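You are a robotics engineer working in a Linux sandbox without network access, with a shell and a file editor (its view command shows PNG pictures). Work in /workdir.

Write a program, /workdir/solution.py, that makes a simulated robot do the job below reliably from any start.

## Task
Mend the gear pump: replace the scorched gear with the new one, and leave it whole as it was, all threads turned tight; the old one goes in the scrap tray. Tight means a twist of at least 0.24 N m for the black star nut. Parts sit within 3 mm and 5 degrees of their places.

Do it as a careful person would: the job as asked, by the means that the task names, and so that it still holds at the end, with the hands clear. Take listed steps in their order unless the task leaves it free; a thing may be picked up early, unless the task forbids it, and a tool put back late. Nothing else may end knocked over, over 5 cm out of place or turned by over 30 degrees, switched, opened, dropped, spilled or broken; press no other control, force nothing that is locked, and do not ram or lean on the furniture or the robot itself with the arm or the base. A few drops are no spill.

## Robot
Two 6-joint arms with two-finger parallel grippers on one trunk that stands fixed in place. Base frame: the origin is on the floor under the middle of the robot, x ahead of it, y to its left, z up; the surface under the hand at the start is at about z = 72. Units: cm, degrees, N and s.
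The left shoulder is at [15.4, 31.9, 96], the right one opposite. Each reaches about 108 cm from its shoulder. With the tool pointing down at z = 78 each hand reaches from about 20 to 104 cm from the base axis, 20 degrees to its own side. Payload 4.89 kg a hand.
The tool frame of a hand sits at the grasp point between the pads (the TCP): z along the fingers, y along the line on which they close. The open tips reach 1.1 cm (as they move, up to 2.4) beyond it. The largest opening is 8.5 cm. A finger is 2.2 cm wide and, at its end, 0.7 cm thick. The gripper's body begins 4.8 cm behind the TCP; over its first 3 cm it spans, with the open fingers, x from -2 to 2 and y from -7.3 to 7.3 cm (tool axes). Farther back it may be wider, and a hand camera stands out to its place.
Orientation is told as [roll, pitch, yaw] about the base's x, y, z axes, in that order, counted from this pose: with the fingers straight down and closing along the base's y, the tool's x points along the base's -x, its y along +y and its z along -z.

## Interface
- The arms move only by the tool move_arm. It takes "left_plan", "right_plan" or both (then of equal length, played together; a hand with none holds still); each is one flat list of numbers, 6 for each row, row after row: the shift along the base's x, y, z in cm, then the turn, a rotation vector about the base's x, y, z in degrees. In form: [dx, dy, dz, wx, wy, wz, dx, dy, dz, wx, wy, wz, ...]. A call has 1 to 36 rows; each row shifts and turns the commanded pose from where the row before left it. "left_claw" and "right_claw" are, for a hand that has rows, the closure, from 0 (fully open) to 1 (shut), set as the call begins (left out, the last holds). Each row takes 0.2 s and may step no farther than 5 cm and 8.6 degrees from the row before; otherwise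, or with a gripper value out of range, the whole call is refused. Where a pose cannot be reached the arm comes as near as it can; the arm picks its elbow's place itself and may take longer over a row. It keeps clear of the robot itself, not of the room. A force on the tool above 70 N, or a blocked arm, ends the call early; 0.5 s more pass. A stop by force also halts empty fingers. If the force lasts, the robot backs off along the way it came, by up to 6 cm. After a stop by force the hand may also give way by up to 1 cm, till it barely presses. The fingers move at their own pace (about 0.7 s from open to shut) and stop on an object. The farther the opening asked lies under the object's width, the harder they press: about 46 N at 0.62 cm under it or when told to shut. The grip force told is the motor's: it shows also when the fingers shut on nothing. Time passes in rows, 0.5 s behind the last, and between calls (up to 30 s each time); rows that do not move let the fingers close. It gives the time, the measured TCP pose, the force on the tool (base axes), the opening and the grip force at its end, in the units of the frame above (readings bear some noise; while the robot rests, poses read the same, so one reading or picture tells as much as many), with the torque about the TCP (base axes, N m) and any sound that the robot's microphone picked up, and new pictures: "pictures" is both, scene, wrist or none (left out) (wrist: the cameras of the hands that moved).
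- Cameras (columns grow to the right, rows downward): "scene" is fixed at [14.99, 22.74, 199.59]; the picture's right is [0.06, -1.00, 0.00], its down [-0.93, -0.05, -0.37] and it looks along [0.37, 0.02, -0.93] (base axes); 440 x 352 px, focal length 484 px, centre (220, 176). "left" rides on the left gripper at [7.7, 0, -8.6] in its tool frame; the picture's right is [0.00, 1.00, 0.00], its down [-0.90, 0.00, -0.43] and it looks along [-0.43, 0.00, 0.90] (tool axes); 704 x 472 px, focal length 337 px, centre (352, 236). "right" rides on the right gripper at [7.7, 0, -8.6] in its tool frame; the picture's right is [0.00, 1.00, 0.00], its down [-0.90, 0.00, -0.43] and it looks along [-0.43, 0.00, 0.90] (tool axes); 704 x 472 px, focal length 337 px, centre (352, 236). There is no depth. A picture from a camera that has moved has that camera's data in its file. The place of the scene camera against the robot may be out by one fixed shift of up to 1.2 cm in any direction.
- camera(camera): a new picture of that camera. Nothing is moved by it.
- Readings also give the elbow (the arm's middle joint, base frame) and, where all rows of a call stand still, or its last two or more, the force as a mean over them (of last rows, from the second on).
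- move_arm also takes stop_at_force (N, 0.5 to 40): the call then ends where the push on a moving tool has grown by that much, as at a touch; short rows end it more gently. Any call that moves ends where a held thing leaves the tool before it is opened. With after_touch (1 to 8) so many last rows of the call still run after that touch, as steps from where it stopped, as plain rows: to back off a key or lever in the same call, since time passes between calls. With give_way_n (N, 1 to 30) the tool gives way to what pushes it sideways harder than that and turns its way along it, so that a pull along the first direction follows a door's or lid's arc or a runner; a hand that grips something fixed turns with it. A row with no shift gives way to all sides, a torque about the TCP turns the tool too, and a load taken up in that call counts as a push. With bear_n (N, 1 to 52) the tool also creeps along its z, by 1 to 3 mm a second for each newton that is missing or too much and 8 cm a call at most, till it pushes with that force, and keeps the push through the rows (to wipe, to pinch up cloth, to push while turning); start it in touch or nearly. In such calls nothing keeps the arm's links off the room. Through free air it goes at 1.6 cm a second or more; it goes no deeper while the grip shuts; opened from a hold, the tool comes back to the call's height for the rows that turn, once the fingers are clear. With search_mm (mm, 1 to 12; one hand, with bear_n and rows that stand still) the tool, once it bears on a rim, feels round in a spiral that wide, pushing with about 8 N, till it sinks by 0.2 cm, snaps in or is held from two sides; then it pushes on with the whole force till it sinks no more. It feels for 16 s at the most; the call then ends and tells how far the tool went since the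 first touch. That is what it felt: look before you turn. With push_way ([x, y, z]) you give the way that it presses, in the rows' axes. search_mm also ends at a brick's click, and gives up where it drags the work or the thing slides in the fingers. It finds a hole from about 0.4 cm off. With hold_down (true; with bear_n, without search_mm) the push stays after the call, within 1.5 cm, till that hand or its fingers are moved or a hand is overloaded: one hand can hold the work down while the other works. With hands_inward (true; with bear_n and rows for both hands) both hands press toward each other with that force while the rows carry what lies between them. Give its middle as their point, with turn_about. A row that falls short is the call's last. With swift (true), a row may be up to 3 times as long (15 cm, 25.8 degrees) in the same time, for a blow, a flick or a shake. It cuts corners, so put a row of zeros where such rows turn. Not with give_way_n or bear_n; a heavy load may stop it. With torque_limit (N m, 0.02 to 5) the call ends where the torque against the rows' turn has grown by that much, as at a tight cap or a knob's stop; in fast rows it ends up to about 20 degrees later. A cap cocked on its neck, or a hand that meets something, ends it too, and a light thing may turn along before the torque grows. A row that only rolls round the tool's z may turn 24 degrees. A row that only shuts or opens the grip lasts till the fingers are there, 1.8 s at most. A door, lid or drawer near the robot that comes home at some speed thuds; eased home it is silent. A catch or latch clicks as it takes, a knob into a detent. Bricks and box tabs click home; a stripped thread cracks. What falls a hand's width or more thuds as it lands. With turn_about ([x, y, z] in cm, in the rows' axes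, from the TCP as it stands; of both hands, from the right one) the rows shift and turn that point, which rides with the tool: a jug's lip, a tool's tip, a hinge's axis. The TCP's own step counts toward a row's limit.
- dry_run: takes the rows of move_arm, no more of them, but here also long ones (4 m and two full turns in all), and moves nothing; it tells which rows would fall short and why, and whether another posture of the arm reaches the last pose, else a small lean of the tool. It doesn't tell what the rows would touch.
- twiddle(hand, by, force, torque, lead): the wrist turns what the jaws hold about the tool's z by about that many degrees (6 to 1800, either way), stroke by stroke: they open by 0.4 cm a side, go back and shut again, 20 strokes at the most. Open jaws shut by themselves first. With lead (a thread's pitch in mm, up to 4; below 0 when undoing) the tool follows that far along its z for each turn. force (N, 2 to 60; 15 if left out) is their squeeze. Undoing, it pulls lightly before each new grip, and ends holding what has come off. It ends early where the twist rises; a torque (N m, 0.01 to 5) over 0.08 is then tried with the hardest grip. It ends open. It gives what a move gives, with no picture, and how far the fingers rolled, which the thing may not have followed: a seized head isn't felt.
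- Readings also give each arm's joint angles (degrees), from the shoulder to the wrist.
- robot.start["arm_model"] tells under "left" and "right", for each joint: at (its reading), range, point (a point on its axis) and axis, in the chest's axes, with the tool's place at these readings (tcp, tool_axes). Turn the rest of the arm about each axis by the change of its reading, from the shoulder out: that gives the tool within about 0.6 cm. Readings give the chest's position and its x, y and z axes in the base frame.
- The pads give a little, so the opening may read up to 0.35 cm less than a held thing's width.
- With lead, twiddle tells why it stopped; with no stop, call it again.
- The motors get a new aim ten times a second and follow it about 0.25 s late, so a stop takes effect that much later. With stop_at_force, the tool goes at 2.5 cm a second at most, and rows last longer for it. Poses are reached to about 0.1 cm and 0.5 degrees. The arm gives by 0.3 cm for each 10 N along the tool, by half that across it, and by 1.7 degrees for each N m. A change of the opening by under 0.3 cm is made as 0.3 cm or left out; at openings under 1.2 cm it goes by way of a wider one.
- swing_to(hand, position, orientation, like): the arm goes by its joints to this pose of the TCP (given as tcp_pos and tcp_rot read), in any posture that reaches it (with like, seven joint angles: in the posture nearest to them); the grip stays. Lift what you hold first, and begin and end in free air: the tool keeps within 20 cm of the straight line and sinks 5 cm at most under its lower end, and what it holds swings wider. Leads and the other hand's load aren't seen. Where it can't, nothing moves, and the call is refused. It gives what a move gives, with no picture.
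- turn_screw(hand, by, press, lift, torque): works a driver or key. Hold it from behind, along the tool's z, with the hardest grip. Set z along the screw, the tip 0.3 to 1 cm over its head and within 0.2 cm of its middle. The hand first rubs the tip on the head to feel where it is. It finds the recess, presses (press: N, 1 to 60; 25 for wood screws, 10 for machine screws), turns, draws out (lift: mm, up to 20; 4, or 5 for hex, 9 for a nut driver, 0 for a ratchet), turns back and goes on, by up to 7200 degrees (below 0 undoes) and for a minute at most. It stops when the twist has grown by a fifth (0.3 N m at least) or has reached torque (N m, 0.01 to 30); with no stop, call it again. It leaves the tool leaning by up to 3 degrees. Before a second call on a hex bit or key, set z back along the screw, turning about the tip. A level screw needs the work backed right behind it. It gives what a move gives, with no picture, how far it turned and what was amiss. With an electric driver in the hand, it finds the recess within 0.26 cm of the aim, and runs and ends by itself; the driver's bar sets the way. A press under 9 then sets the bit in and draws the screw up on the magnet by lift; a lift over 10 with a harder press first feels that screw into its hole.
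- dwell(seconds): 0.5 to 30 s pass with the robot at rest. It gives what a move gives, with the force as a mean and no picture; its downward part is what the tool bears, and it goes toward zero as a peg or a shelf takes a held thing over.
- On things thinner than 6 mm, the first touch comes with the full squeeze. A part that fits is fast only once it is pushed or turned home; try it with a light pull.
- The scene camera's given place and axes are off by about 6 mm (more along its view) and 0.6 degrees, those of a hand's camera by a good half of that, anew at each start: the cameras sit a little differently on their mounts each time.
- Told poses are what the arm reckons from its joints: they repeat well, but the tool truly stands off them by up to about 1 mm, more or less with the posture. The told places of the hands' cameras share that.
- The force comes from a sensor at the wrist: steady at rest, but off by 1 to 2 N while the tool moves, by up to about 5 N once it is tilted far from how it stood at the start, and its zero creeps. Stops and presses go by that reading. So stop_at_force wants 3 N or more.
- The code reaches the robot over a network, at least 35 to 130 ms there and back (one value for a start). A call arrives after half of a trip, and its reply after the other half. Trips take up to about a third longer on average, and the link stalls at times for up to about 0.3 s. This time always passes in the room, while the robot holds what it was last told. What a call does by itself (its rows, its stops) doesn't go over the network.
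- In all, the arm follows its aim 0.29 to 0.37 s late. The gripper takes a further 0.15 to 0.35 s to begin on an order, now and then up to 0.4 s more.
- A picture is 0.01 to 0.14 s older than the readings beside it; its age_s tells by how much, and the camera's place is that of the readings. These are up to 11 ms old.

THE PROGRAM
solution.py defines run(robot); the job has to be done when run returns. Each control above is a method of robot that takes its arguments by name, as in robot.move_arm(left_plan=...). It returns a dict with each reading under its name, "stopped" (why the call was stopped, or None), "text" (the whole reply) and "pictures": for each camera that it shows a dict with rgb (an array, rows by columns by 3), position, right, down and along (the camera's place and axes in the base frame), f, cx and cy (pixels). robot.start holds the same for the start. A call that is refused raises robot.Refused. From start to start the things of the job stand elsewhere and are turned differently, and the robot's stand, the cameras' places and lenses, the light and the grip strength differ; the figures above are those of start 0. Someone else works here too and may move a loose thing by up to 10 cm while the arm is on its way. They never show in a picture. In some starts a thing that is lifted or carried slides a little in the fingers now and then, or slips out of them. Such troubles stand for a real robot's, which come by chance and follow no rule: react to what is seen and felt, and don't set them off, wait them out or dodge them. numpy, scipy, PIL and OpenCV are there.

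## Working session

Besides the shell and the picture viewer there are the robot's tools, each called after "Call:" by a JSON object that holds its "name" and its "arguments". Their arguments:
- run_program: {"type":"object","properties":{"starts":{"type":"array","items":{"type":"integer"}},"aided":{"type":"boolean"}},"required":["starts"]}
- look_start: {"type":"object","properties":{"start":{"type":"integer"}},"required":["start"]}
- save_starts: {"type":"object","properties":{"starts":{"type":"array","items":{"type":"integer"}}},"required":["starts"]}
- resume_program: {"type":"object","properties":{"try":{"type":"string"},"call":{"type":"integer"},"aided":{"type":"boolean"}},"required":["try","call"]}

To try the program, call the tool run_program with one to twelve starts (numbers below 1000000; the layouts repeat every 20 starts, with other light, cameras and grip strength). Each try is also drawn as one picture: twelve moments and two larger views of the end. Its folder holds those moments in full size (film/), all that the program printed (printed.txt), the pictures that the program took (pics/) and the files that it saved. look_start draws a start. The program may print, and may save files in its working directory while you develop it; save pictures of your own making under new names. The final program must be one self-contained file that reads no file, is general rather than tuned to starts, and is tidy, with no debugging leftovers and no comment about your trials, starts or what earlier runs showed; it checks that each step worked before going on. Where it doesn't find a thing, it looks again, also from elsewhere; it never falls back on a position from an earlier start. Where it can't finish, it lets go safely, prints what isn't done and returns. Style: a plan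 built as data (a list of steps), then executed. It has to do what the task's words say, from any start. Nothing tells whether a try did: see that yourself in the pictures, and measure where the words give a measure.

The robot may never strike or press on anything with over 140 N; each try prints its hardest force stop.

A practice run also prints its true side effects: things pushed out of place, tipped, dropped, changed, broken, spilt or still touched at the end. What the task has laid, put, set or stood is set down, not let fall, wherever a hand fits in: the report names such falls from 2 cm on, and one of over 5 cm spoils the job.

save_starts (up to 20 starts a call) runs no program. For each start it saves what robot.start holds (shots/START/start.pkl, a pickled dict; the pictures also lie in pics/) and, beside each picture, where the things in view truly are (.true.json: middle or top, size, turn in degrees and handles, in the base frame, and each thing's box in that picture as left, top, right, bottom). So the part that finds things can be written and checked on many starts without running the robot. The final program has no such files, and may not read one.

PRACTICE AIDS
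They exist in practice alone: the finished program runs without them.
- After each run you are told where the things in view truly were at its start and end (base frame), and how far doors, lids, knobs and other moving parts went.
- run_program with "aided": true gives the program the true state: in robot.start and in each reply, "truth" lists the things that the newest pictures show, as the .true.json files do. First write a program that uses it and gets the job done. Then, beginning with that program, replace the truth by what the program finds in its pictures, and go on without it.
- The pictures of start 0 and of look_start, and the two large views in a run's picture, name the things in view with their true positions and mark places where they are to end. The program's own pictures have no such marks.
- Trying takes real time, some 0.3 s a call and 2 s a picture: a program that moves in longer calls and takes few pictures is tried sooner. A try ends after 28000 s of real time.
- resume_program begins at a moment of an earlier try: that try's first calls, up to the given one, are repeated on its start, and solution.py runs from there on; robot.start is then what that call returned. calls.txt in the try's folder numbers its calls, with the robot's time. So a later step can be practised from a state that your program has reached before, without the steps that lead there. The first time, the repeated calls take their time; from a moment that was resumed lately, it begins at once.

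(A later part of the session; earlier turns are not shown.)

```bash
cd /workdir && ls && wc -l src/*.py
```

```text
dev
log.txt
pics
runs
shots
solution.py
src
start0
view
   10 src/p0_head.py
  171 src/p1_shapes.py
   72 src/p1b_parts.py
  365 src/p2_vision.py
  155 src/p3_arm.py
  853 src/p4_job.py
 1626 total
```

```bash
cd /workdir && cat src/p0_head.py src/p1_shapes.py src/p1b_parts.py
```

```text
"""Mend the gear pump: open it, swap the scorched gear for the new one, and close it tight again.

The left arm does the work, guided by its hand camera. Every thing is found by fitting its edges to the
pictures. Units are cm, degrees, N and N m. PLAN, at the end of the file, lists the steps.
"""
from contextlib import suppress
from dataclasses import dataclass
from functools import cached_property, lru_cache, partial
from itertools import islice, product

import cv2
import numpy as np
from scipy.spatial.transform import Rotation

# ---------------------------------------------------------------- poses


def pose(place, turn=(0, 0, 0)):
    """The 4 x 4 matrix of a place (cm) and a turn (roll, pitch, yaw in degrees)."""
    matrix = np.eye(4)
    matrix[:3, :3] = Rotation.from_euler("xyz", turn, degrees=True).as_matrix()
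    matrix[:3, 3] = place
    return matrix


def upright(x, y, z, yaw=0.0):
    return pose((x, y, z), (0, 0, yaw))


def moved(matrix, points):
    return np.asarray(points, float) @ matrix[:3, :3].T + matrix[:3, 3]


def turn_of(matrix):
    return np.degrees(np.arctan2((matrix[2, 1], -matrix[2, 0], matrix[1, 0]),
                                 (matrix[2, 2], np.hypot(*matrix[:2, 0]), matrix[0, 0])))


def tilt_of(matrix):
    return np.degrees(np.arccos(np.clip(matrix[2, 2], -1, 1)))


def wrap(angle, period=360.0):
    return (angle + period / 2) % period - period / 2


# ---------------------------------------------------------------- what the parts look like


def box(half_x, half_y, radius, x=0.0, y=0.0):
    """The outline of a rectangle with round corners."""
    arcs = []
    for quarter, (sx, sy) in enumerate([(1, 1), (-1, 1), (-1, -1), (1, -1)]):
        a = (quarter + np.linspace(0, 1, 13)) * np.pi / 2
        arcs.append(np.c_[x + sx * (half_x - radius) + radius * np.cos(a),
                          y + sy * (half_y - radius) + radius * np.sin(a)])
    return np.vstack(arcs)


def ring(radius, x=0.0, y=0.0):
    return box(radius, radius, radius, x, y)


def toothed(count, profile):
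    """The outline of a wheel from half a tooth, given as (degrees from its tip, radius)."""
    tooth = [(-a, r) for a, r in profile[:0:-1]] + list(profile)
    a, r = np.array([(a + 360 * k / count, r) for k in range(count) for a, r in tooth]).T
    return np.c_[r * np.cos(np.radians(a)), r * np.sin(np.radians(a))]


class Shape:
    """The edges of a thing, as points with directions, and the solids that may hide them.

    An outline is (closed line, height); a hem is the outline at the lower end of a wall, which shows from
    outside only; a solid is (x, y, half x, half y, corner radius, bottom, top).
    The origin lies in the middle of the foot. The thing looks the same after a turn by its period.
    """

    def __init__(self, outlines, solids, period, step=0.15, hems=()):
        points, along, hem = [], [], []
        for k, (line, z) in enumerate([*outlines, *hems]):
            line = np.vstack([line, line[:1]])
            run = np.r_[0, np.cumsum(np.linalg.norm(np.diff(line, axis=0), axis=1))]
            s = np.linspace(0, run[-1], max(16, int(run[-1] / step)), endpoint=False)
            here, ahead, behind = (np.c_[np.interp(u % run[-1], run, line[:, 0]),
                                         np.interp(u % run[-1], run, line[:, 1]), np.full(len(s), z)]
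                                   for u in (s, s + 0.04, s - 0.04))
            points.append(here)
            along.append((ahead - behind) / np.linalg.norm(ahead - behind, axis=1)[:, None])
            hem.append(np.full(len(s), k >= len(outlines)))
        self.points, self.along, self.hem = np.vstack(points), np.vstack(along), np.concatenate(hem)
        self.solids, self.period = solids, period

    def shown(self, where, eye):
        """Which points the thing itself leaves in sight, when it stands at a pose."""
        eye = moved(np.linalg.inv(where), eye)
        ray = eye - self.points
        facing = np.cross(ray, self.along)[:, 2] > 0.1 * np.linalg.norm(ray, axis=1)
        return (facing | ~self.hem) & ~hidden(self.points, eye, self.solids)


class Wireframe(Shape):
    """A part as it is seen from any side: its outlines, and the profile of its layers (outline, bottom, top)."""

    def __init__(self, outlines, layers, period):
        super().__init__(outlines, [], period)
        self.flip = pose((0, 0, sum(layers[0][1:])), (180, 0, 0))  # turns it over and leaves the first layer in place
        self.hull, self.middle = self.points[::10], self.points.mean(axis=0)
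        self.body, creases = np.zeros((110, 320, 320), np.uint8), []
        for line, bottom, top in layers:
            section = cv2.fillPoly(np.zeros_like(self.body[0]), [np.int32(np.rint(line / 0.04) + 160)], 1)
            self.body[round(bottom / 0.05) + 2:round(top / 0.05) + 1] |= cv2.erode(section, np.ones((3, 3)))
            line = line[np.linalg.norm(line - np.roll(line, 1, axis=0), axis=1) > 0.01]
            before = (line - np.roll(line, 1, axis=0)) @ (1, 1j)
            bends = np.angle(np.roll(before, -1) / before)
            creases += [(*line[k], z, np.angle(before[k]), bends[k])
                        for k in np.flatnonzero(bends > 0.01) for z in np.arange(bottom + 0.1, top - 0.05, 0.15)]
        self.heading, self.bend = np.vstack([np.tile((0, np.pi), (len(self.points), 1)), np.array(creases)[:, 3:]]).T
        self.points = np.vstack([self.points, np.array(creases)[:, :3]])
        self.along = np.vstack([self.along, np.tile((0, 0, 1), (len(creases), 1))])
        self.hem = self.bend < np.pi

    def shown(self, where, eye):
        ray = moved(np.linalg.inv(where), eye) - self.points
        ray /= np.linalg.norm(ray, axis=1)[:, None]
        profile = (np.arctan2(ray[:, 1], ray[:, 0]) - self.heading) % np.pi < self.bend
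        shown = (profile | (self.bend > 0.6)) & (np.linalg.norm(np.cross(ray, self.along), axis=1) > 0.25)
        way = self.points[shown, None] + ray[shown, None] * np.geomspace(0.12, 4, 20)[:, None]
        x, y, z = np.clip(np.rint(way / (0.04, 0.04, 0.05)) + (160, 160, 1), 0, (319, 319, 109)).astype(int).T
        shown[shown] = ~self.body[z, y, x].any(axis=0)
        return shown

    @cached_property
    def samples(self):
        """For each of 18 x 36 directions, the two ends of 64 short pieces of edge that show from there."""
        eyes = [moved(pose(self.middle, (0, polar, azimuth)), (0, 0, 28))
                for polar in range(5, 180, 10) for azimuth in range(-175, 180, 10)]
        index = [np.flatnonzero(self.shown(np.eye(4), eye)) for eye in eyes]
        index = np.array([shown[np.arange(64) * len(shown) // 64] for shown in index])
        return np.float32(np.hstack([self.points[index], self.points[index] + 0.05 * self.along[index]])).swapaxes(1, 2)

    def pieces(self, eyes):
        """The samples for each of many eyes, given in the part's frame."""
        x, y, z = (eyes - self.middle).T
        polar, azimuth = np.degrees([np.arctan2(np.hypot(x, y), z), np.arctan2(y, x) + np.pi]) // 10
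        return self.samples[(36 * np.minimum(polar, 17) + azimuth % 36).astype(int)]


def distance_to(solid, points):
    """How far points lie outside a solid; below 0 inside."""
    x, y, half_x, half_y, radius, bottom, top = solid
    q = np.abs(points[:, :2] - (x, y)) - (half_x - radius, half_y - radius)
    aside = np.linalg.norm(np.maximum(q, 0), axis=1) + np.minimum(q.max(axis=1), 0) - radius
    return np.maximum(aside, np.maximum(bottom - points[:, 2], points[:, 2] - top))


def cloud(solid, step):
    """Points that fill a solid."""
    x, y, half_x, half_y, _, bottom, top = solid
    spans = [(x - half_x, x + half_x), (y - half_y, y + half_y), (bottom, top)]
    grid = np.meshgrid(*[np.linspace(low, high, 2 + int((high - low) / step)) for low, high in spans])
    return np.stack(grid, axis=-1).reshape(-1, 3)


def hidden(points, eye, solids):
    """Which points a solid hides from the eye, all in the solids' frame."""
    covered = np.zeros(len(points), bool)
    ray = eye - points
    rise = np.where(np.abs(ray[:, 2]) < 1e-6, 1e-6, ray[:, 2])
    for x, y, half_x, half_y, radius, bottom, top in solids:
        for z in np.linspace(bottom, top, 2 + int((top - bottom) / 0.3)):
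            t = (z - points[:, 2]) / rise
            q = np.abs(points[:, :2] + t[:, None] * ray[:, :2] - (x, y)) - (half_x - radius, half_y - radius)
            depth = radius - np.linalg.norm(np.maximum(q, 0), axis=1) - np.minimum(q.max(axis=1), 0)
            covered |= (depth > 0.02) & (t * np.abs(rise) > 0.08) & (t < 1)
    return covered


def post(x, radius, bottom, top):
    return (x, 0, radius, radius, radius, bottom, top)

STUD_X, SHAFT_X = 4.7, 1.625
GEAR_Z, PLATE_Z, COVER_Z, NUT_Z, STUD_Z = 3.8, 6.2, 7.0, 9.2, 10.4  # heights on the pump
SIDES = (-1, 1)

STAR = toothed(7, [(a, 1.535 + 0.133 * np.cos(np.radians(7 * a))) for a in np.linspace(0, 180 / 7, 7)])
COG = toothed(10, [(0, 1.865), (2.2, 1.865), (7.05, 1.65), (9.7, 1.43), (11.4, 1.205), (18, 1.205)])
POCKET = np.array([(SHAFT_X + 2.0 * np.cos(a), 2.0 * np.sin(a)) for a in np.radians(np.linspace(-144, 144, 60))])
BASE_LINES = [(box(7.7, 4.75, 0.15), 0.8), (box(4.81, 0.61, 0.02, 0, -3.8), 0.8),
              *[(ring(0.635, a * 6.6, b * 3.7), 0.85) for a in SIDES for b in SIDES]]
BODY = [(0, 0, 4.3, 2.2, 0.1, 0.8, 2.4), (0, 0, 5.8, 2.6, 0.6, 2.4, PLATE_Z), (0, 0, 1.3, 4.2, 0.2, 3.4, 5.8)]
BASE = (0, 0, 7.7, 4.75, 0.1, 0, 0.8)
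STUDS = [post(side * STUD_X, 0.5, PLATE_Z, STUD_Z) for side in SIDES]
SHAFTS = [post(side * SHAFT_X, 0.65, PLATE_Z, 8.8) for side in SIDES]
LIDS = [(0, 0, 6.0, 2.9, 0.6, PLATE_Z, COVER_Z), (0, 0, 5.8, 2.6, 0.6, COVER_Z, NUT_Z)]

WHOLE_PUMP = Shape(
    [*BASE_LINES, (box(5.79, 2.585, 0.6), NUT_Z), *[(ring(0.95, side * SHAFT_X), 9.6) for side in SIDES],
     *[(ring(0.44, side * STUD_X), 11.3) for side in SIDES]],
    [*BODY, *LIDS, *[post(side * STUD_X, 1.7, 10.0, 11.25) for side in SIDES]], 360)
OPEN_PUMP = Shape([*BASE_LINES, (box(5.8, 2.6, 0.6), PLATE_Z), (np.vstack([POCKET, -POCKET]), PLATE_Z)],
                  [*BODY, *STUDS, *SHAFTS], 360)
NUT = Shape([(STAR, 2.1), (ring(0.43), 2.1)], [post(0, 1.35, 0.9, 2.05)], 360 / 7, 0.08, hems=[(STAR, 0.88)])
COVER = Shape([(box(5.79, 2.585, 0.6), 2.2), *[(ring(0.95, side * SHAFT_X), 2.6) for side in SIDES],
               *[(ring(0.51, side * STUD_X), 2.2) for side in SIDES]],
              [(0, 0, 5.8, 2.6, 0.6, 0, 2.2), *[post(side * SHAFT_X, 1.0, 2.2, 2.5) for side in SIDES]], 180)
PLATE = Shape([(box(5.99, 2.875, 0.6), 0.8), *[(ring(0.7, side * SHAFT_X), 0.8) for side in SIDES],
               *[(ring(0.51, side * STUD_X), 0.8) for side in SIDES]], [(0, 0, 6.0, 2.9, 0.6, 0, 0.8)], 180)
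GEAR = Shape([(COG, 2.4), (ring(0.52), 5.0), (ring(0.52), 5.0)],
             [post(0, 1.18, 0.8, 2.35), post(0, 0.62, 2.4, 4.9)], 36, 0.08, hems=[(COG, 0.8)])
HOLDER = Shape([(box(3.5, 3.5, 0.5), 1.8)], [(0, 0, 3.5, 3.5, 0.5, 0, 1.8), post(0, 1.9, 1.8, 3.4), post(0, 0.6, 3.4, 6)], 90)
TRAY = Shape([(box(6.44, 4.94, 0.8), 3.0), (box(6.15, 4.65, 0.55), 3.0)], [], 180, 0.25)
GEAR_SOLIDS = [post(0, 1.9, 0.8, 2.4), post(0, 0.62, 0, 5.0)]
SOCKET = post(0, 2.2, -0.2, 2.5)  # the room that a gear leaves empty where it has stood
TRAY_WALLS = [(0, 0, 6.5, 5.0, 0.8, 0, 0.4), *[(side * 6.3, 0, 0.2, 5.0, 0.1, 0, 3.0) for side in SIDES],
              *[(0, side * 4.8, 6.5, 0.2, 0.1, 0, 3.0) for side in SIDES]]

SHAFT_HOLES = [ring(0.7, side * SHAFT_X) for side in SIDES]
STUD_HOLES = [ring(0.51, side * STUD_X) for side in SIDES]
COVER_EDGE, PLATE_EDGE = box(5.79, 2.585, 0.6), box(5.99, 2.875, 0.6)
BOSSES = [ring(0.95, side * SHAFT_X) for side in SIDES]
LOOSE_COVER = Wireframe([*product([COVER_EDGE, *STUD_HOLES], (0, 2.2)), *product(SHAFT_HOLES, [0]), *product(BOSSES, [2.6])],
                        [(COVER_EDGE, 0, 2.2), *[(boss, 2.1, 2.6) for boss in BOSSES]], 180)
LOOSE_PLATE = Wireframe(list(product([PLATE_EDGE, *STUD_HOLES, *SHAFT_HOLES], (0, 0.8))), [(PLATE_EDGE, 0, 0.8)], 180)
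LOOSE_NUT = Wireframe([(STAR, 0.88), (STAR, 2.1), (ring(0.43), 2.1), (ring(0.43), 0), (ring(0.88), 0)],
                      [(STAR, 0.88, 2.1), (ring(0.88), 0, 1.0)], 360 / 7)
LOOSE_GEAR = Wireframe([(COG, 0.8), (COG, 2.4), (ring(0.55), 5.0), (ring(0.55), 0)],
                       [(COG, 0.8, 2.4), (ring(0.6), 0, 5.0)], 36)

WRIST_Z = 24.2  # from the TCP to the middle of the wrist
WRIST = [(0, 0, 2.0, 4.0, 0.1, 2.6, 8.0), (-7.7, 0, 2.5, 3.0, 0.1, 5.5, 11.0), (0, 0, 4.5, 4.5, 0.1, 8.0, WRIST_Z + 6)]


def finger_solids(gap):
    """The fingers and their links, in the hand's frame and with a margin."""
    tip = -finger_reach(gap)
    return [solid for side in SIDES for solid in (
        (0, side * (gap / 2 + 0.42), 1.2, 0.45, 0.05, tip - 0.1, tip + 4.0),
        (0, side * (gap / 2 + 0.8), 0.85, 0.75, 0.05, tip + 0.6, tip + 4.0),
        (0, side * (gap / 4 + 4.0), 2.1, 3.7 - gap / 4, 0.05, tip + 4.0, 8.0))]


def finger_reach(gap):
    """How far the finger tips stand beyond the TCP."""
    return float(np.interp(gap, [2.0, 3.3, 4.5, 5.8, 7.1, 8.5], [2.43, 2.33, 2.19, 1.94, 1.61, 1.1]))


@lru_cache(maxsize=None)
def hand_points(gap):
    """Points all over the fingers, the gripper's body, the camera and the wrist, in the hand's frame."""
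    return np.vstack([cloud(solid, 0.6 if solid[5] < 1 else 2.0) for solid in finger_solids(gap) + WRIST])
```

```bash
cd /workdir && cat src/p2_vision.py
```

```text
# ---------------------------------------------------------------- seeing


class View:
    """A picture of the hand camera. The mount is that camera's error of place (cm) and turn (degrees)."""

    def __init__(self, picture, mount, hand, gap):
        self.rgb = np.asarray(picture["rgb"], np.float32)
        self.smooth = cv2.GaussianBlur(self.rgb, (0, 0), 0.7)
        self.focal = picture["f"]
        self.centre = np.array([picture["cx"], picture["cy"]]) - 0.5
        self.told = np.eye(4)
        self.told[:3] = np.column_stack([picture[key] for key in ("right", "down", "along", "position")])
        self.hand = hand
        self.screens = [(finger_solids(gap), hand)]  # solids that hide things, with their pose
        self.fresh = np.ones(self.rgb.shape[:2], bool)  # where a lost thing may have turned up
        self.set_mount(mount)

    def set_mount(self, mount):
        self.camera = self.told @ pose(mount[:3], mount[3:])
        self.inverse = np.linalg.inv(self.camera)

    def project(self, points):
        q = moved(self.inverse, points)
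        return self.centre + self.focal * q[..., :2] / np.maximum(q[..., 2:], 0.1)

    def on_plane(self, pixels, z):
        """Where the rays of these pixels meet the height z."""
        pixels = np.atleast_2d(pixels)
        rays = np.c_[(pixels - self.centre) / self.focal, np.ones(len(pixels))] @ self.camera[:3, :3].T
        eye = self.camera[:3, 3]
        return eye + rays * ((z - eye[2]) / np.minimum(rays[:, 2], -1e-3))[:, None]

    def sees(self, points):
        """Which points lie in the picture and behind none of the screens."""
        pixels = self.project(points)
        seen = (pixels > 4).all(axis=1) & (pixels < np.array(self.rgb.shape[1::-1]) - 5).all(axis=1)
        for solids, frame in self.screens:
            back = np.linalg.inv(frame)
            seen &= ~hidden(moved(back, points), moved(back, self.camera[:3, 3]), solids)
        return seen

    def colours(self, pixels):
        pixels = np.asarray(pixels, np.float32)
        flat = pixels.reshape(len(pixels), -1, 2)
        picked = cv2.remap(self.smooth, flat[..., 0], flat[..., 1], cv2.INTER_LINEAR, borderMode=cv2.BORDER_REPLICATE)
        return picked.reshape(*pixels.shape[:-1], 3)

    def compare(self, earlier, z):
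        """Note what has changed since a picture from about the same place; the two are lined up at a height."""
        grid = np.indices(self.rgb.shape[1::-1]).T
        then = earlier.colours(earlier.project(self.on_plane(grid.reshape(-1, 2), z)).reshape(grid.shape)) + 40
        ratio = (self.smooth + 40) / then
        differs = np.uint8(np.linalg.norm(ratio / np.median(ratio, axis=(0, 1)) - 1, axis=2) > 0.12)
        self.fresh = cv2.dilate(cv2.erode(differs, np.ones((3, 3))), np.ones((11, 11))) > 0

    def fingers(self):
        """Which pixels the fingers cover."""
        mask = np.zeros(self.rgb.shape[:2], np.uint8)
        for solid in self.screens[0][0]:
            cv2.fillConvexPoly(mask, cv2.convexHull(np.int32(self.project(moved(self.hand, cloud(solid, 99))))), 1)
        return mask > 0

    def is_stale(self, points):
        """Which points lie in sight where nothing has changed."""
        stale = np.pad(~(self.fresh | self.fingers())[1:-1, 1:-1], 1)
        columns, rows = np.clip(self.project(points), 0, np.array(stale.shape[::-1]) - 1).astype(int).T
        return stale[rows, columns]

    def edges(self, shape, where, reach):
        """For the visible points of a shape: index, normal, nearest edge within reach (px) and its weight."""
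        points = moved(where, shape.points)
        index = np.flatnonzero(self.sees(points) & shape.shown(where, self.camera[:3, 3]))
        if len(index) == 0:
            return index, np.zeros((0, 2)), np.zeros((0, 2)), np.zeros(0)
        pixels = self.project(points[index])
        along = self.project(points[index] + 0.02 * shape.along[index] @ where[:3, :3].T) - pixels
        along /= np.linalg.norm(along, axis=1)[:, None] + 1e-9
        normal = np.c_[along[:, 1], -along[:, 0]]
        steps = np.arange(-reach - 1.5, reach + 1.51, 0.5)
        patch = self.colours(pixels[:, None, None] + steps[None, :, None, None] * normal[:, None, None]
                             + np.array([-1.5, 0, 1.5])[None, None, :, None] * along[:, None, None])
        profile = patch.mean(axis=2)
        slope = np.linalg.norm(profile[:, 2:] - profile[:, :-2], axis=2)
        before, at, after = slope[:, :-2], slope[:, 1:-1], slope[:, 2:]
        contrast = at / (profile[:, 2:-2].mean(axis=2) + 40)
        across = np.linalg.norm(np.diff(patch[:, 2:-2], axis=2), axis=3).mean(axis=2) / 1.5
        strength = np.where((at >= before) & (at > after), contrast ** 2 / (contrast ** 2 + 0.06 ** 2), 0)
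        strength /= 1 + (across / (0.5 * at + 1e-6)) ** 4
        offsets = steps[2:-2]
        best = (np.arange(len(index)), np.argmax(strength * np.exp(-0.5 * (offsets / reach) ** 2), axis=1))
        bend = np.minimum(before[best] - 2 * at[best] + after[best], -1e-6)
        shift = offsets[best[1]] + np.clip(0.25 * (before[best] - after[best]) / bend, -0.25, 0.25)
        return index, normal, pixels + shift[:, None] * normal, strength[best]

    def matches(self, shape, where):
        """For the visible points of a shape: the normal, and how well an edge falls on the point, from 0 to 1."""
        index, normal, found, weight = self.edges(shape, where, 2.0)
        miss = ((self.project(moved(where, shape.points[index])) - found) * normal).sum(axis=1)
        return normal, weight * np.exp(-0.5 * (miss / 0.9) ** 2)

    def agreement(self, shape, where):
        """How well the picture bears out a shape at a pose: 0 to 1, and the share of it that is in sight."""
        _, match = self.matches(shape, where)
        return (float(match.mean()), len(match) / np.count_nonzero(~shape.hem)) if len(match) > 11 else (0.0, 0.0)


def refine(layout, guess, spread, reaches=(5, 3, 2, 1.5)):
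    """Fit parameters to edges. layout(parameters) lists (view, shape, pose)."""
    guess, spread = np.array(guess, float), np.array(spread, float)
    x = guess.copy()
    for reach in reaches:
        matches = [view.edges(shape, where, reach) for view, shape, where in layout(x)]
        weight = np.concatenate([match[3] for match in matches])

        def misses(parameters):
            return np.concatenate([
                ((view.project(moved(where, shape.points[index])) - found) * normal).sum(axis=1)
                for (view, shape, where), (index, normal, found, _) in zip(layout(parameters), matches)])

        miss = misses(x)
        slopes = np.column_stack([(misses(x + nudge) - miss) / 1e-3 for nudge in np.eye(len(x)) * 1e-3])
        change = np.zeros(len(x))
        for _ in range(6):
            trust = weight / (1 + ((miss + slopes @ change) / (0.35 * reach)) ** 2) ** 2
            change = -np.linalg.solve((slopes.T * trust) @ slopes + np.diag(spread ** -2),
                                      (slopes.T * trust) @ miss + (x - guess) / spread ** 2)
        x += change
    return x


def search(view, shape, near, radius, yaws, cell=0.1, keep=3):
    """The best few poses of an upright shape within a radius of the pose near, turned by the yaws from it."""
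    shown = shape.shown(near, view.camera[:3, 3])
    size = int(np.linalg.norm(shape.points[:, :2], axis=1).max() / cell) + 2
    half = size + int(radius / cell)
    gx, gy = np.meshgrid(*[np.arange(-half, half + 1) * cell] * 2)
    distance = np.linalg.norm(view.camera[:3, 3] - near[:3, 3])
    blurred = cv2.GaussianBlur(view.rgb, (0, 0), max(0.6, 0.5 * cell * view.focal / distance))
    scores = 0
    for z in np.unique(shape.points[shown, 2]):
        plane = moved(near, np.dstack([gx, gy, np.full_like(gx, z)]))
        pixels = view.project(plane).astype(np.float32)
        flat = cv2.remap(blurred, pixels[..., 0], pixels[..., 1], cv2.INTER_LINEAR, borderMode=cv2.BORDER_REPLICATE)
        slope = (cv2.Sobel(flat, -1, 1, 0) + 1j * cv2.Sobel(flat, -1, 0, 1)) / (flat.mean(axis=2, keepdims=True) + 40)
        field = (slope ** 2).sum(axis=2)
        field /= np.abs(field) + 0.5
        coarse = plane[::4, ::4]
        free = view.sees(coarse.reshape(-1, 3)).reshape(coarse.shape[:2]).astype(np.float32)
        field *= cv2.resize(free, field.shape)
        field = cv2.GaussianBlur(np.dstack([field.real, field.imag]).astype(np.float32), (0, 0), 0.7)
        level = shown & (shape.points[:, 2] == z)
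        maps = []
        for yaw in yaws:
            turn = np.exp(1j * np.radians(yaw))
            spots = (shape.points[level, 0] + 1j * shape.points[level, 1]) * turn / cell
            normals = -((shape.along[level, 0] + 1j * shape.along[level, 1]) * turn) ** 2
            stamp = np.zeros((2 * size + 1, 2 * size + 1, 2), np.float32)
            np.add.at(stamp, (np.rint(spots.imag).astype(int) + size, np.rint(spots.real).astype(int) + size),
                      np.c_[normals.real, normals.imag])
            maps.append(cv2.matchTemplate(field, stamp, cv2.TM_CCORR))
        scores = scores + np.array(maps)
    best, poses = scores.max(axis=0), []
    for _ in range(keep):
        row, column = np.unravel_index(np.argmax(best), best.shape)
        yaw = yaws[np.argmax(scores[:, row, column])]
        poses.append(near @ upright((column - half + size) * cell, (row - half + size) * cell, 0, yaw))
        cv2.circle(best, (int(column), int(row)), 4, -1e9, -1)
    return poses


def locate(view, shape, near, radius, turn=180.0, cell=0.1):
    """Find an upright shape within a radius (cm) and a turn (degrees) of a pose: its pose and the agreement."""
    turn = min(turn, shape.period / 2)
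    size = np.linalg.norm(shape.points[:, :2], axis=1).max()
    yaws = np.linspace(-turn, turn, 2 * int(np.ceil(np.radians(turn) * size / (2 * cell))) + 1)
    best = (near, 0.0)
    for start in search(view, shape, near, radius, yaws, cell):
        x = refine(lambda x: [(view, shape, start @ upright(x[0], x[1], 0, x[2]))],
                   (0, 0, 0), (cell, cell, 3), (3, 2, 1.5))
        found = start @ upright(x[0], x[1], 0, x[2])
        score, share = view.agreement(shape, found)
        score *= min(1.0, share / 0.4)
        if score > best[1]:
            best = (found, score)
    return best


def locate_in_hand(view, shape, expected):
    """The pose of the held thing in the hand's frame, and the agreement. It may have slid or tipped between the pads."""
    pads, flat = upright(0, 0, -1.7), shape.period == 180
    spins, sure = (0.3, 0.72) if flat else (5.0, 0.55)

    def shifted(start, x):
        return pads @ pose(x[:3], (x[3], x[4], 0)) @ np.linalg.inv(pads) @ start @ upright(0, 0, 0, x[5])

    def settle(start, *spreads):
        for spread in spreads:
            start = shifted(start, refine(lambda x, start=start: [(view, shape, view.hand @ shifted(start, x))],
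                                          np.zeros(6), spread, (4, 3, 2, 1.5)))
        return start, view.agreement(shape, view.hand @ start)[0]

    if shape is NUT:
        expected = np.linalg.inv(view.hand) @ locate(view, shape, view.hand @ expected, 0.15, cell=0.06)[0]
    best = still = settle(expected, (0.1, 0.05, 0.1, 0.2, 2, spins) if flat else (0.1, 0.05, 0.005, 0.03, 0.1, spins))
    starts = [(slide, tip) for slide in (0.4, 0, -0.4, -0.8, -1.2, -1.6) for tip in (0, 6, -6, 14, -14, 24, -24)]
    for slide, tip in sorted(starts, key=lambda start: abs(start[0] + 0.2) + abs(start[1]) / 8)[:24]:
        if best[1] > sure:
            break
        near = view.hand @ shifted(expected, (0, 0, slide, 0, tip, 0))
        found, _ = locate(view, shape, near, 1.2, 1 if flat else 180, cell=0.06)
        fit = settle(np.linalg.inv(view.hand) @ found, (0.2, 0.05, 0.2, 0.3, 3, spins), (0.1, 0.03, 0.1, 0.2, 2, spins))
        if fit[1] > max(best[1], still[1] + 0.07) and (flat or np.linalg.norm((fit[0] - still[0])[:3, 3]) > 0.3):
            best = fit
    return best


def edge_maps(view, width):
    """For eight directions, how close each pixel lies to a clear edge that runs that way."""
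    rows, columns = np.gradient(view.smooth, axis=(0, 1))
    field = ((columns + 1j * rows) ** 2).sum(axis=2) / (view.smooth.mean(axis=2) + 40) ** 2
    strength = view.fresh * np.abs(field) / (np.abs(field) + 0.05 ** 2)
    disc = cv2.getStructuringElement(cv2.MORPH_ELLIPSE, (width, width))
    maps = np.array([cv2.GaussianBlur(cv2.dilate(np.float32(
        strength * np.exp(-5 - 5 * np.cos(np.angle(field) - k * np.pi / 4))), disc), (0, 0), width / 3) for k in range(8)])
    unseen = np.pad(view.fingers()[1:-1, 1:-1], 1, constant_values=True)
    return np.where(unseen, np.float32(0.15), maps - 0.6 * maps.mean(axis=0))


def rate_poses(views, maps, frame, poses):
    """How well the edge maps bear out a wireframe, at each of many poses."""
    scores = np.zeros(len(poses))
    for first, (view, layers) in product(range(0, len(poses), 2000), zip(views, maps)):
        seen = np.float32(view.inverse @ poses[first:first + 2000])
        ends = frame.pieces(-np.einsum("nji,nj->ni", seen[:, :3, :3], seen[:, :3, 3]))
        q = (seen[:, :3, :3] @ ends + seen[:, :3, 3:]).reshape(len(seen), 3, 2, -1)
        pixels = q[:, :2] * (view.focal / np.maximum(q[:, 2:], 1))
        step = pixels[:, :, 1] - pixels[:, :, 0]
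        way = np.rint(np.arctan2(step[:, 1], step[:, 0]) * (8 / np.pi)).astype(int) % 8
        column, row = (np.clip(pixels[:, k, 0] + (view.centre[k] + 0.5), 0, layers.shape[2 - k] - 1).astype(int)
                       for k in (0, 1))
        scores[first:first + 2000] += layers[way, row, column].mean(axis=1)
    return scores / len(views)


def fit_freely(views, frame, start):
    """Fit all six freedoms of a pose: the pose and its support, which takes edges in every view and direction."""
    x = refine(lambda x: [(view, frame, start @ pose(x[:3], x[3:])) for view in views], np.zeros(6), [0.5] * 3 + [6] * 3)
    found, groups = start @ pose(x[:3], x[3:]), []
    for view in views:
        normal, match = view.matches(frame, found)
        ways = np.arctan2(*normal.T) % np.pi // (np.pi / 4)
        groups += [(match[ways == k].mean(), min((ways == k).sum(), 20)) for k in range(4) if (ways == k).sum() > 5]
    means, weights = np.transpose([*groups, (0.1, max(0, 100 - sum(weight for _, weight in groups)))])
    return found, float(np.exp(np.average(np.log(means + 0.02), weights=weights)))


def locate_loose(views, frame, places, hints, possible, rng):
    """The likeliest poses of a part, hinted or in any attitude near one of many places: random poses climb the edge maps."""
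    poses = np.tile(np.eye(4), (len(places), 1, 1))
    leans = rng.normal(size=(len(places), 3)) * (1, 1, 0) * rng.choice([0, 0.15, 0.5, 1.5], (len(places), 1))
    turns = np.c_[rng.uniform(0, 360, len(places)), rng.choice([0, 0, 0, 90, 180, 180], len(places))]
    poses[:, :3, :3] = (Rotation.from_rotvec(leans) * Rotation.from_euler("ZX", turns, degrees=True)).as_matrix()
    poses[:, :3, 3] = places
    poses[:, 2, 3] -= (poses[:, 2, :3] @ frame.hull.T).min(axis=1)
    for width, keep, shake in [(13, 1500, 0.6), (9, 400, 0.4), (5, 120, 0.25), (3, 40, 0.12)]:
        maps = [edge_maps(view, width) for view in views]
        scores = rate_poses(views, maps, frame, poses)
        order = np.argsort(-scores)[:20 * keep]
        cells = np.rint(np.c_[poses[order, :3, 3] / (2 * shake), poses[order, 2, :3] * 2])
        order = order[np.sort(np.unique(cells, axis=0, return_index=True)[1])]
        order = order[possible(poses[order], 1.5 * shake + 0.2)][:keep]
        poses, scores = poses[order], scores[order]
        for _ in range(40 if len(poses) else 0):
            steps = rng.normal(size=(len(poses), 6)) * shake * (rng.random((len(poses), 6)) < 0.5)
            trial = poses.copy()
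            trial[:, :3, :3] = poses[:, :3, :3] @ Rotation.from_rotvec(steps[:, 3:] * (0.4, 0.25, 0.2)).as_matrix()
            trial[:, :3, 3] += steps[:, :3]
            rated = rate_poses(views, maps, frame, trial)
            poses[rated > scores], scores = trial[rated > scores], np.maximum(rated, scores)
    fits = [fit_freely(views, frame, hint) for hint in hints]
    fits = [fit for fit, hint in zip(fits, hints) if np.linalg.norm((fit[0] - hint)[:3, 3]) < 0.6]
    poses = poses[np.argsort(-scores)]
    for count in (10, 4, 4):
        middles = poses[:, :3] @ (*frame.middle, 1)
        near = np.linalg.norm(middles - middles[:1], axis=1) < 4
        tried = [fit_freely(views, frame, start) for start in poses[near][:count]]
        fits += sorted((fit for fit in tried if possible(fit[0][None], 0.4)[0]), key=lambda fit: -fit[1])[:1]
        poses = poses[~near]
    return sorted(fits, key=lambda fit: -fit[1])


def balanced(view):
    """The picture without its colour cast; most of it shows grey things."""
    pixels = view.smooth[::4, ::4].reshape(-1, 3) + 1
    return view.smooth / np.median(pixels / pixels.mean(axis=1, keepdims=True), axis=0)


def patches(view, colour, z):
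    """The middles of the largest patches of a colour (hue, its leeway, least saturation), at the height z."""
    hue, saturation, value = cv2.split(cv2.cvtColor(balanced(view).astype(np.float32) / 255, cv2.COLOR_RGB2HSV))
    mask = (np.abs(wrap(hue - colour[0])) < colour[1]) & (saturation > colour[2]) & (value > 0.1)
    mask = cv2.morphologyEx(mask.astype(np.uint8), cv2.MORPH_OPEN, np.ones((4, 4), np.uint8))
    _, _, stats, middles = cv2.connectedComponentsWithStats(mask)
    largest = 1 + np.argsort(-stats[1:, cv2.CC_STAT_AREA])[:8]
    return view.on_plane(middles[largest[stats[largest, cv2.CC_STAT_AREA] > 120]], z)


def redness(view, gear):
    """How brown the face of an upright gear is, from about 0 for bare steel."""
    around, back = np.radians(np.arange(0, 360, 36)), np.linalg.inv(gear)
    points = moved(gear, [(r * np.cos(a), r * np.sin(a), 2.4) for a in around for r in (1.0, 1.25, 1.5)])
    points = points[view.sees(points) & ~hidden(moved(back, points), moved(back, view.camera[:3, 3]), GEAR.solids)]
    if len(points) == 0:
        return 0.0
    columns, rows = np.rint(view.project(points)).astype(int).T
    red, _, blue = balanced(view)[rows, columns].T
    return float(np.median((red - blue) / (red + blue + 10)))


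class Bench:
    """A map of where the bench top is bare round the pump, and of where there is open air above and before it."""

    CELL, HALF = 0.25, 200

    def __init__(self, middle, views):
        self.corner = middle[:2] - self.CELL * self.HALF
        gx, gy = np.meshgrid(*[np.arange(2 * self.HALF + 1) * self.CELL] * 2, indexing="ij")
        plane = np.dstack([gx + self.corner[0], gy + self.corner[1], np.full_like(gx, middle[2])])
        close = np.linalg.norm(plane - middle, axis=2) < 22
        bare, wide = np.zeros((2, *gx.shape), bool)
        for view in views:
            seen = view.sees(plane.reshape(-1, 3)).reshape(gx.shape)
            if (seen & close).sum() < 1000:
                continue
            flat = cv2.GaussianBlur(view.colours(view.project(plane)), (0, 0), 1.0) + 15
            bright = flat.mean(axis=2)
            tint = flat / bright[..., None]
            steep = np.hypot(*np.gradient(bright)) / bright
            level = bright / np.median(bright[seen & close])
            odd = np.linalg.norm(tint - np.median(tint[seen & close], axis=0), axis=2)
            plain = (seen & (steep < 0.035) & (odd < 0.08) & (level > 0.5) & (level < 1.7)).astype(np.uint8)
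            count, labels = cv2.connectedComponents(cv2.morphologyEx(plain, cv2.MORPH_OPEN, np.ones((9, 9), np.uint8)))
            if count > 1:
                bare |= labels == 1 + np.argmax(np.bincount(labels[close], minlength=count)[1:])
                wide |= (labels > 0) & (np.bincount(labels.ravel())[labels] * self.CELL ** 2 > 60)
        self.bare = cv2.morphologyEx(bare.astype(np.uint8), cv2.MORPH_CLOSE, np.ones((4, 4), np.uint8)) > 0
        self.front = self.corner[0] + self.CELL * np.argmax(self.bare.sum(axis=1) * self.CELL > 20)
        air = plane[..., 0] < self.front + 1
        self.depth = self.CELL * cv2.distanceTransform(np.uint8(~(self.bare | wide | air)), cv2.DIST_L2, 3)

    def cells(self, points):
        return tuple(np.clip(np.rint((points[:, :2] - self.corner) / self.CELL).astype(int), 0, 2 * self.HALF).T)

    def is_bare(self, points):
        return self.bare[self.cells(points)]

    def strike_off(self, points):
        self.bare[self.cells(points)] = False

    def beyond(self, points):
        """How far points lie beyond the ground that is known to be open."""
        return self.depth[self.cells(points)]
```

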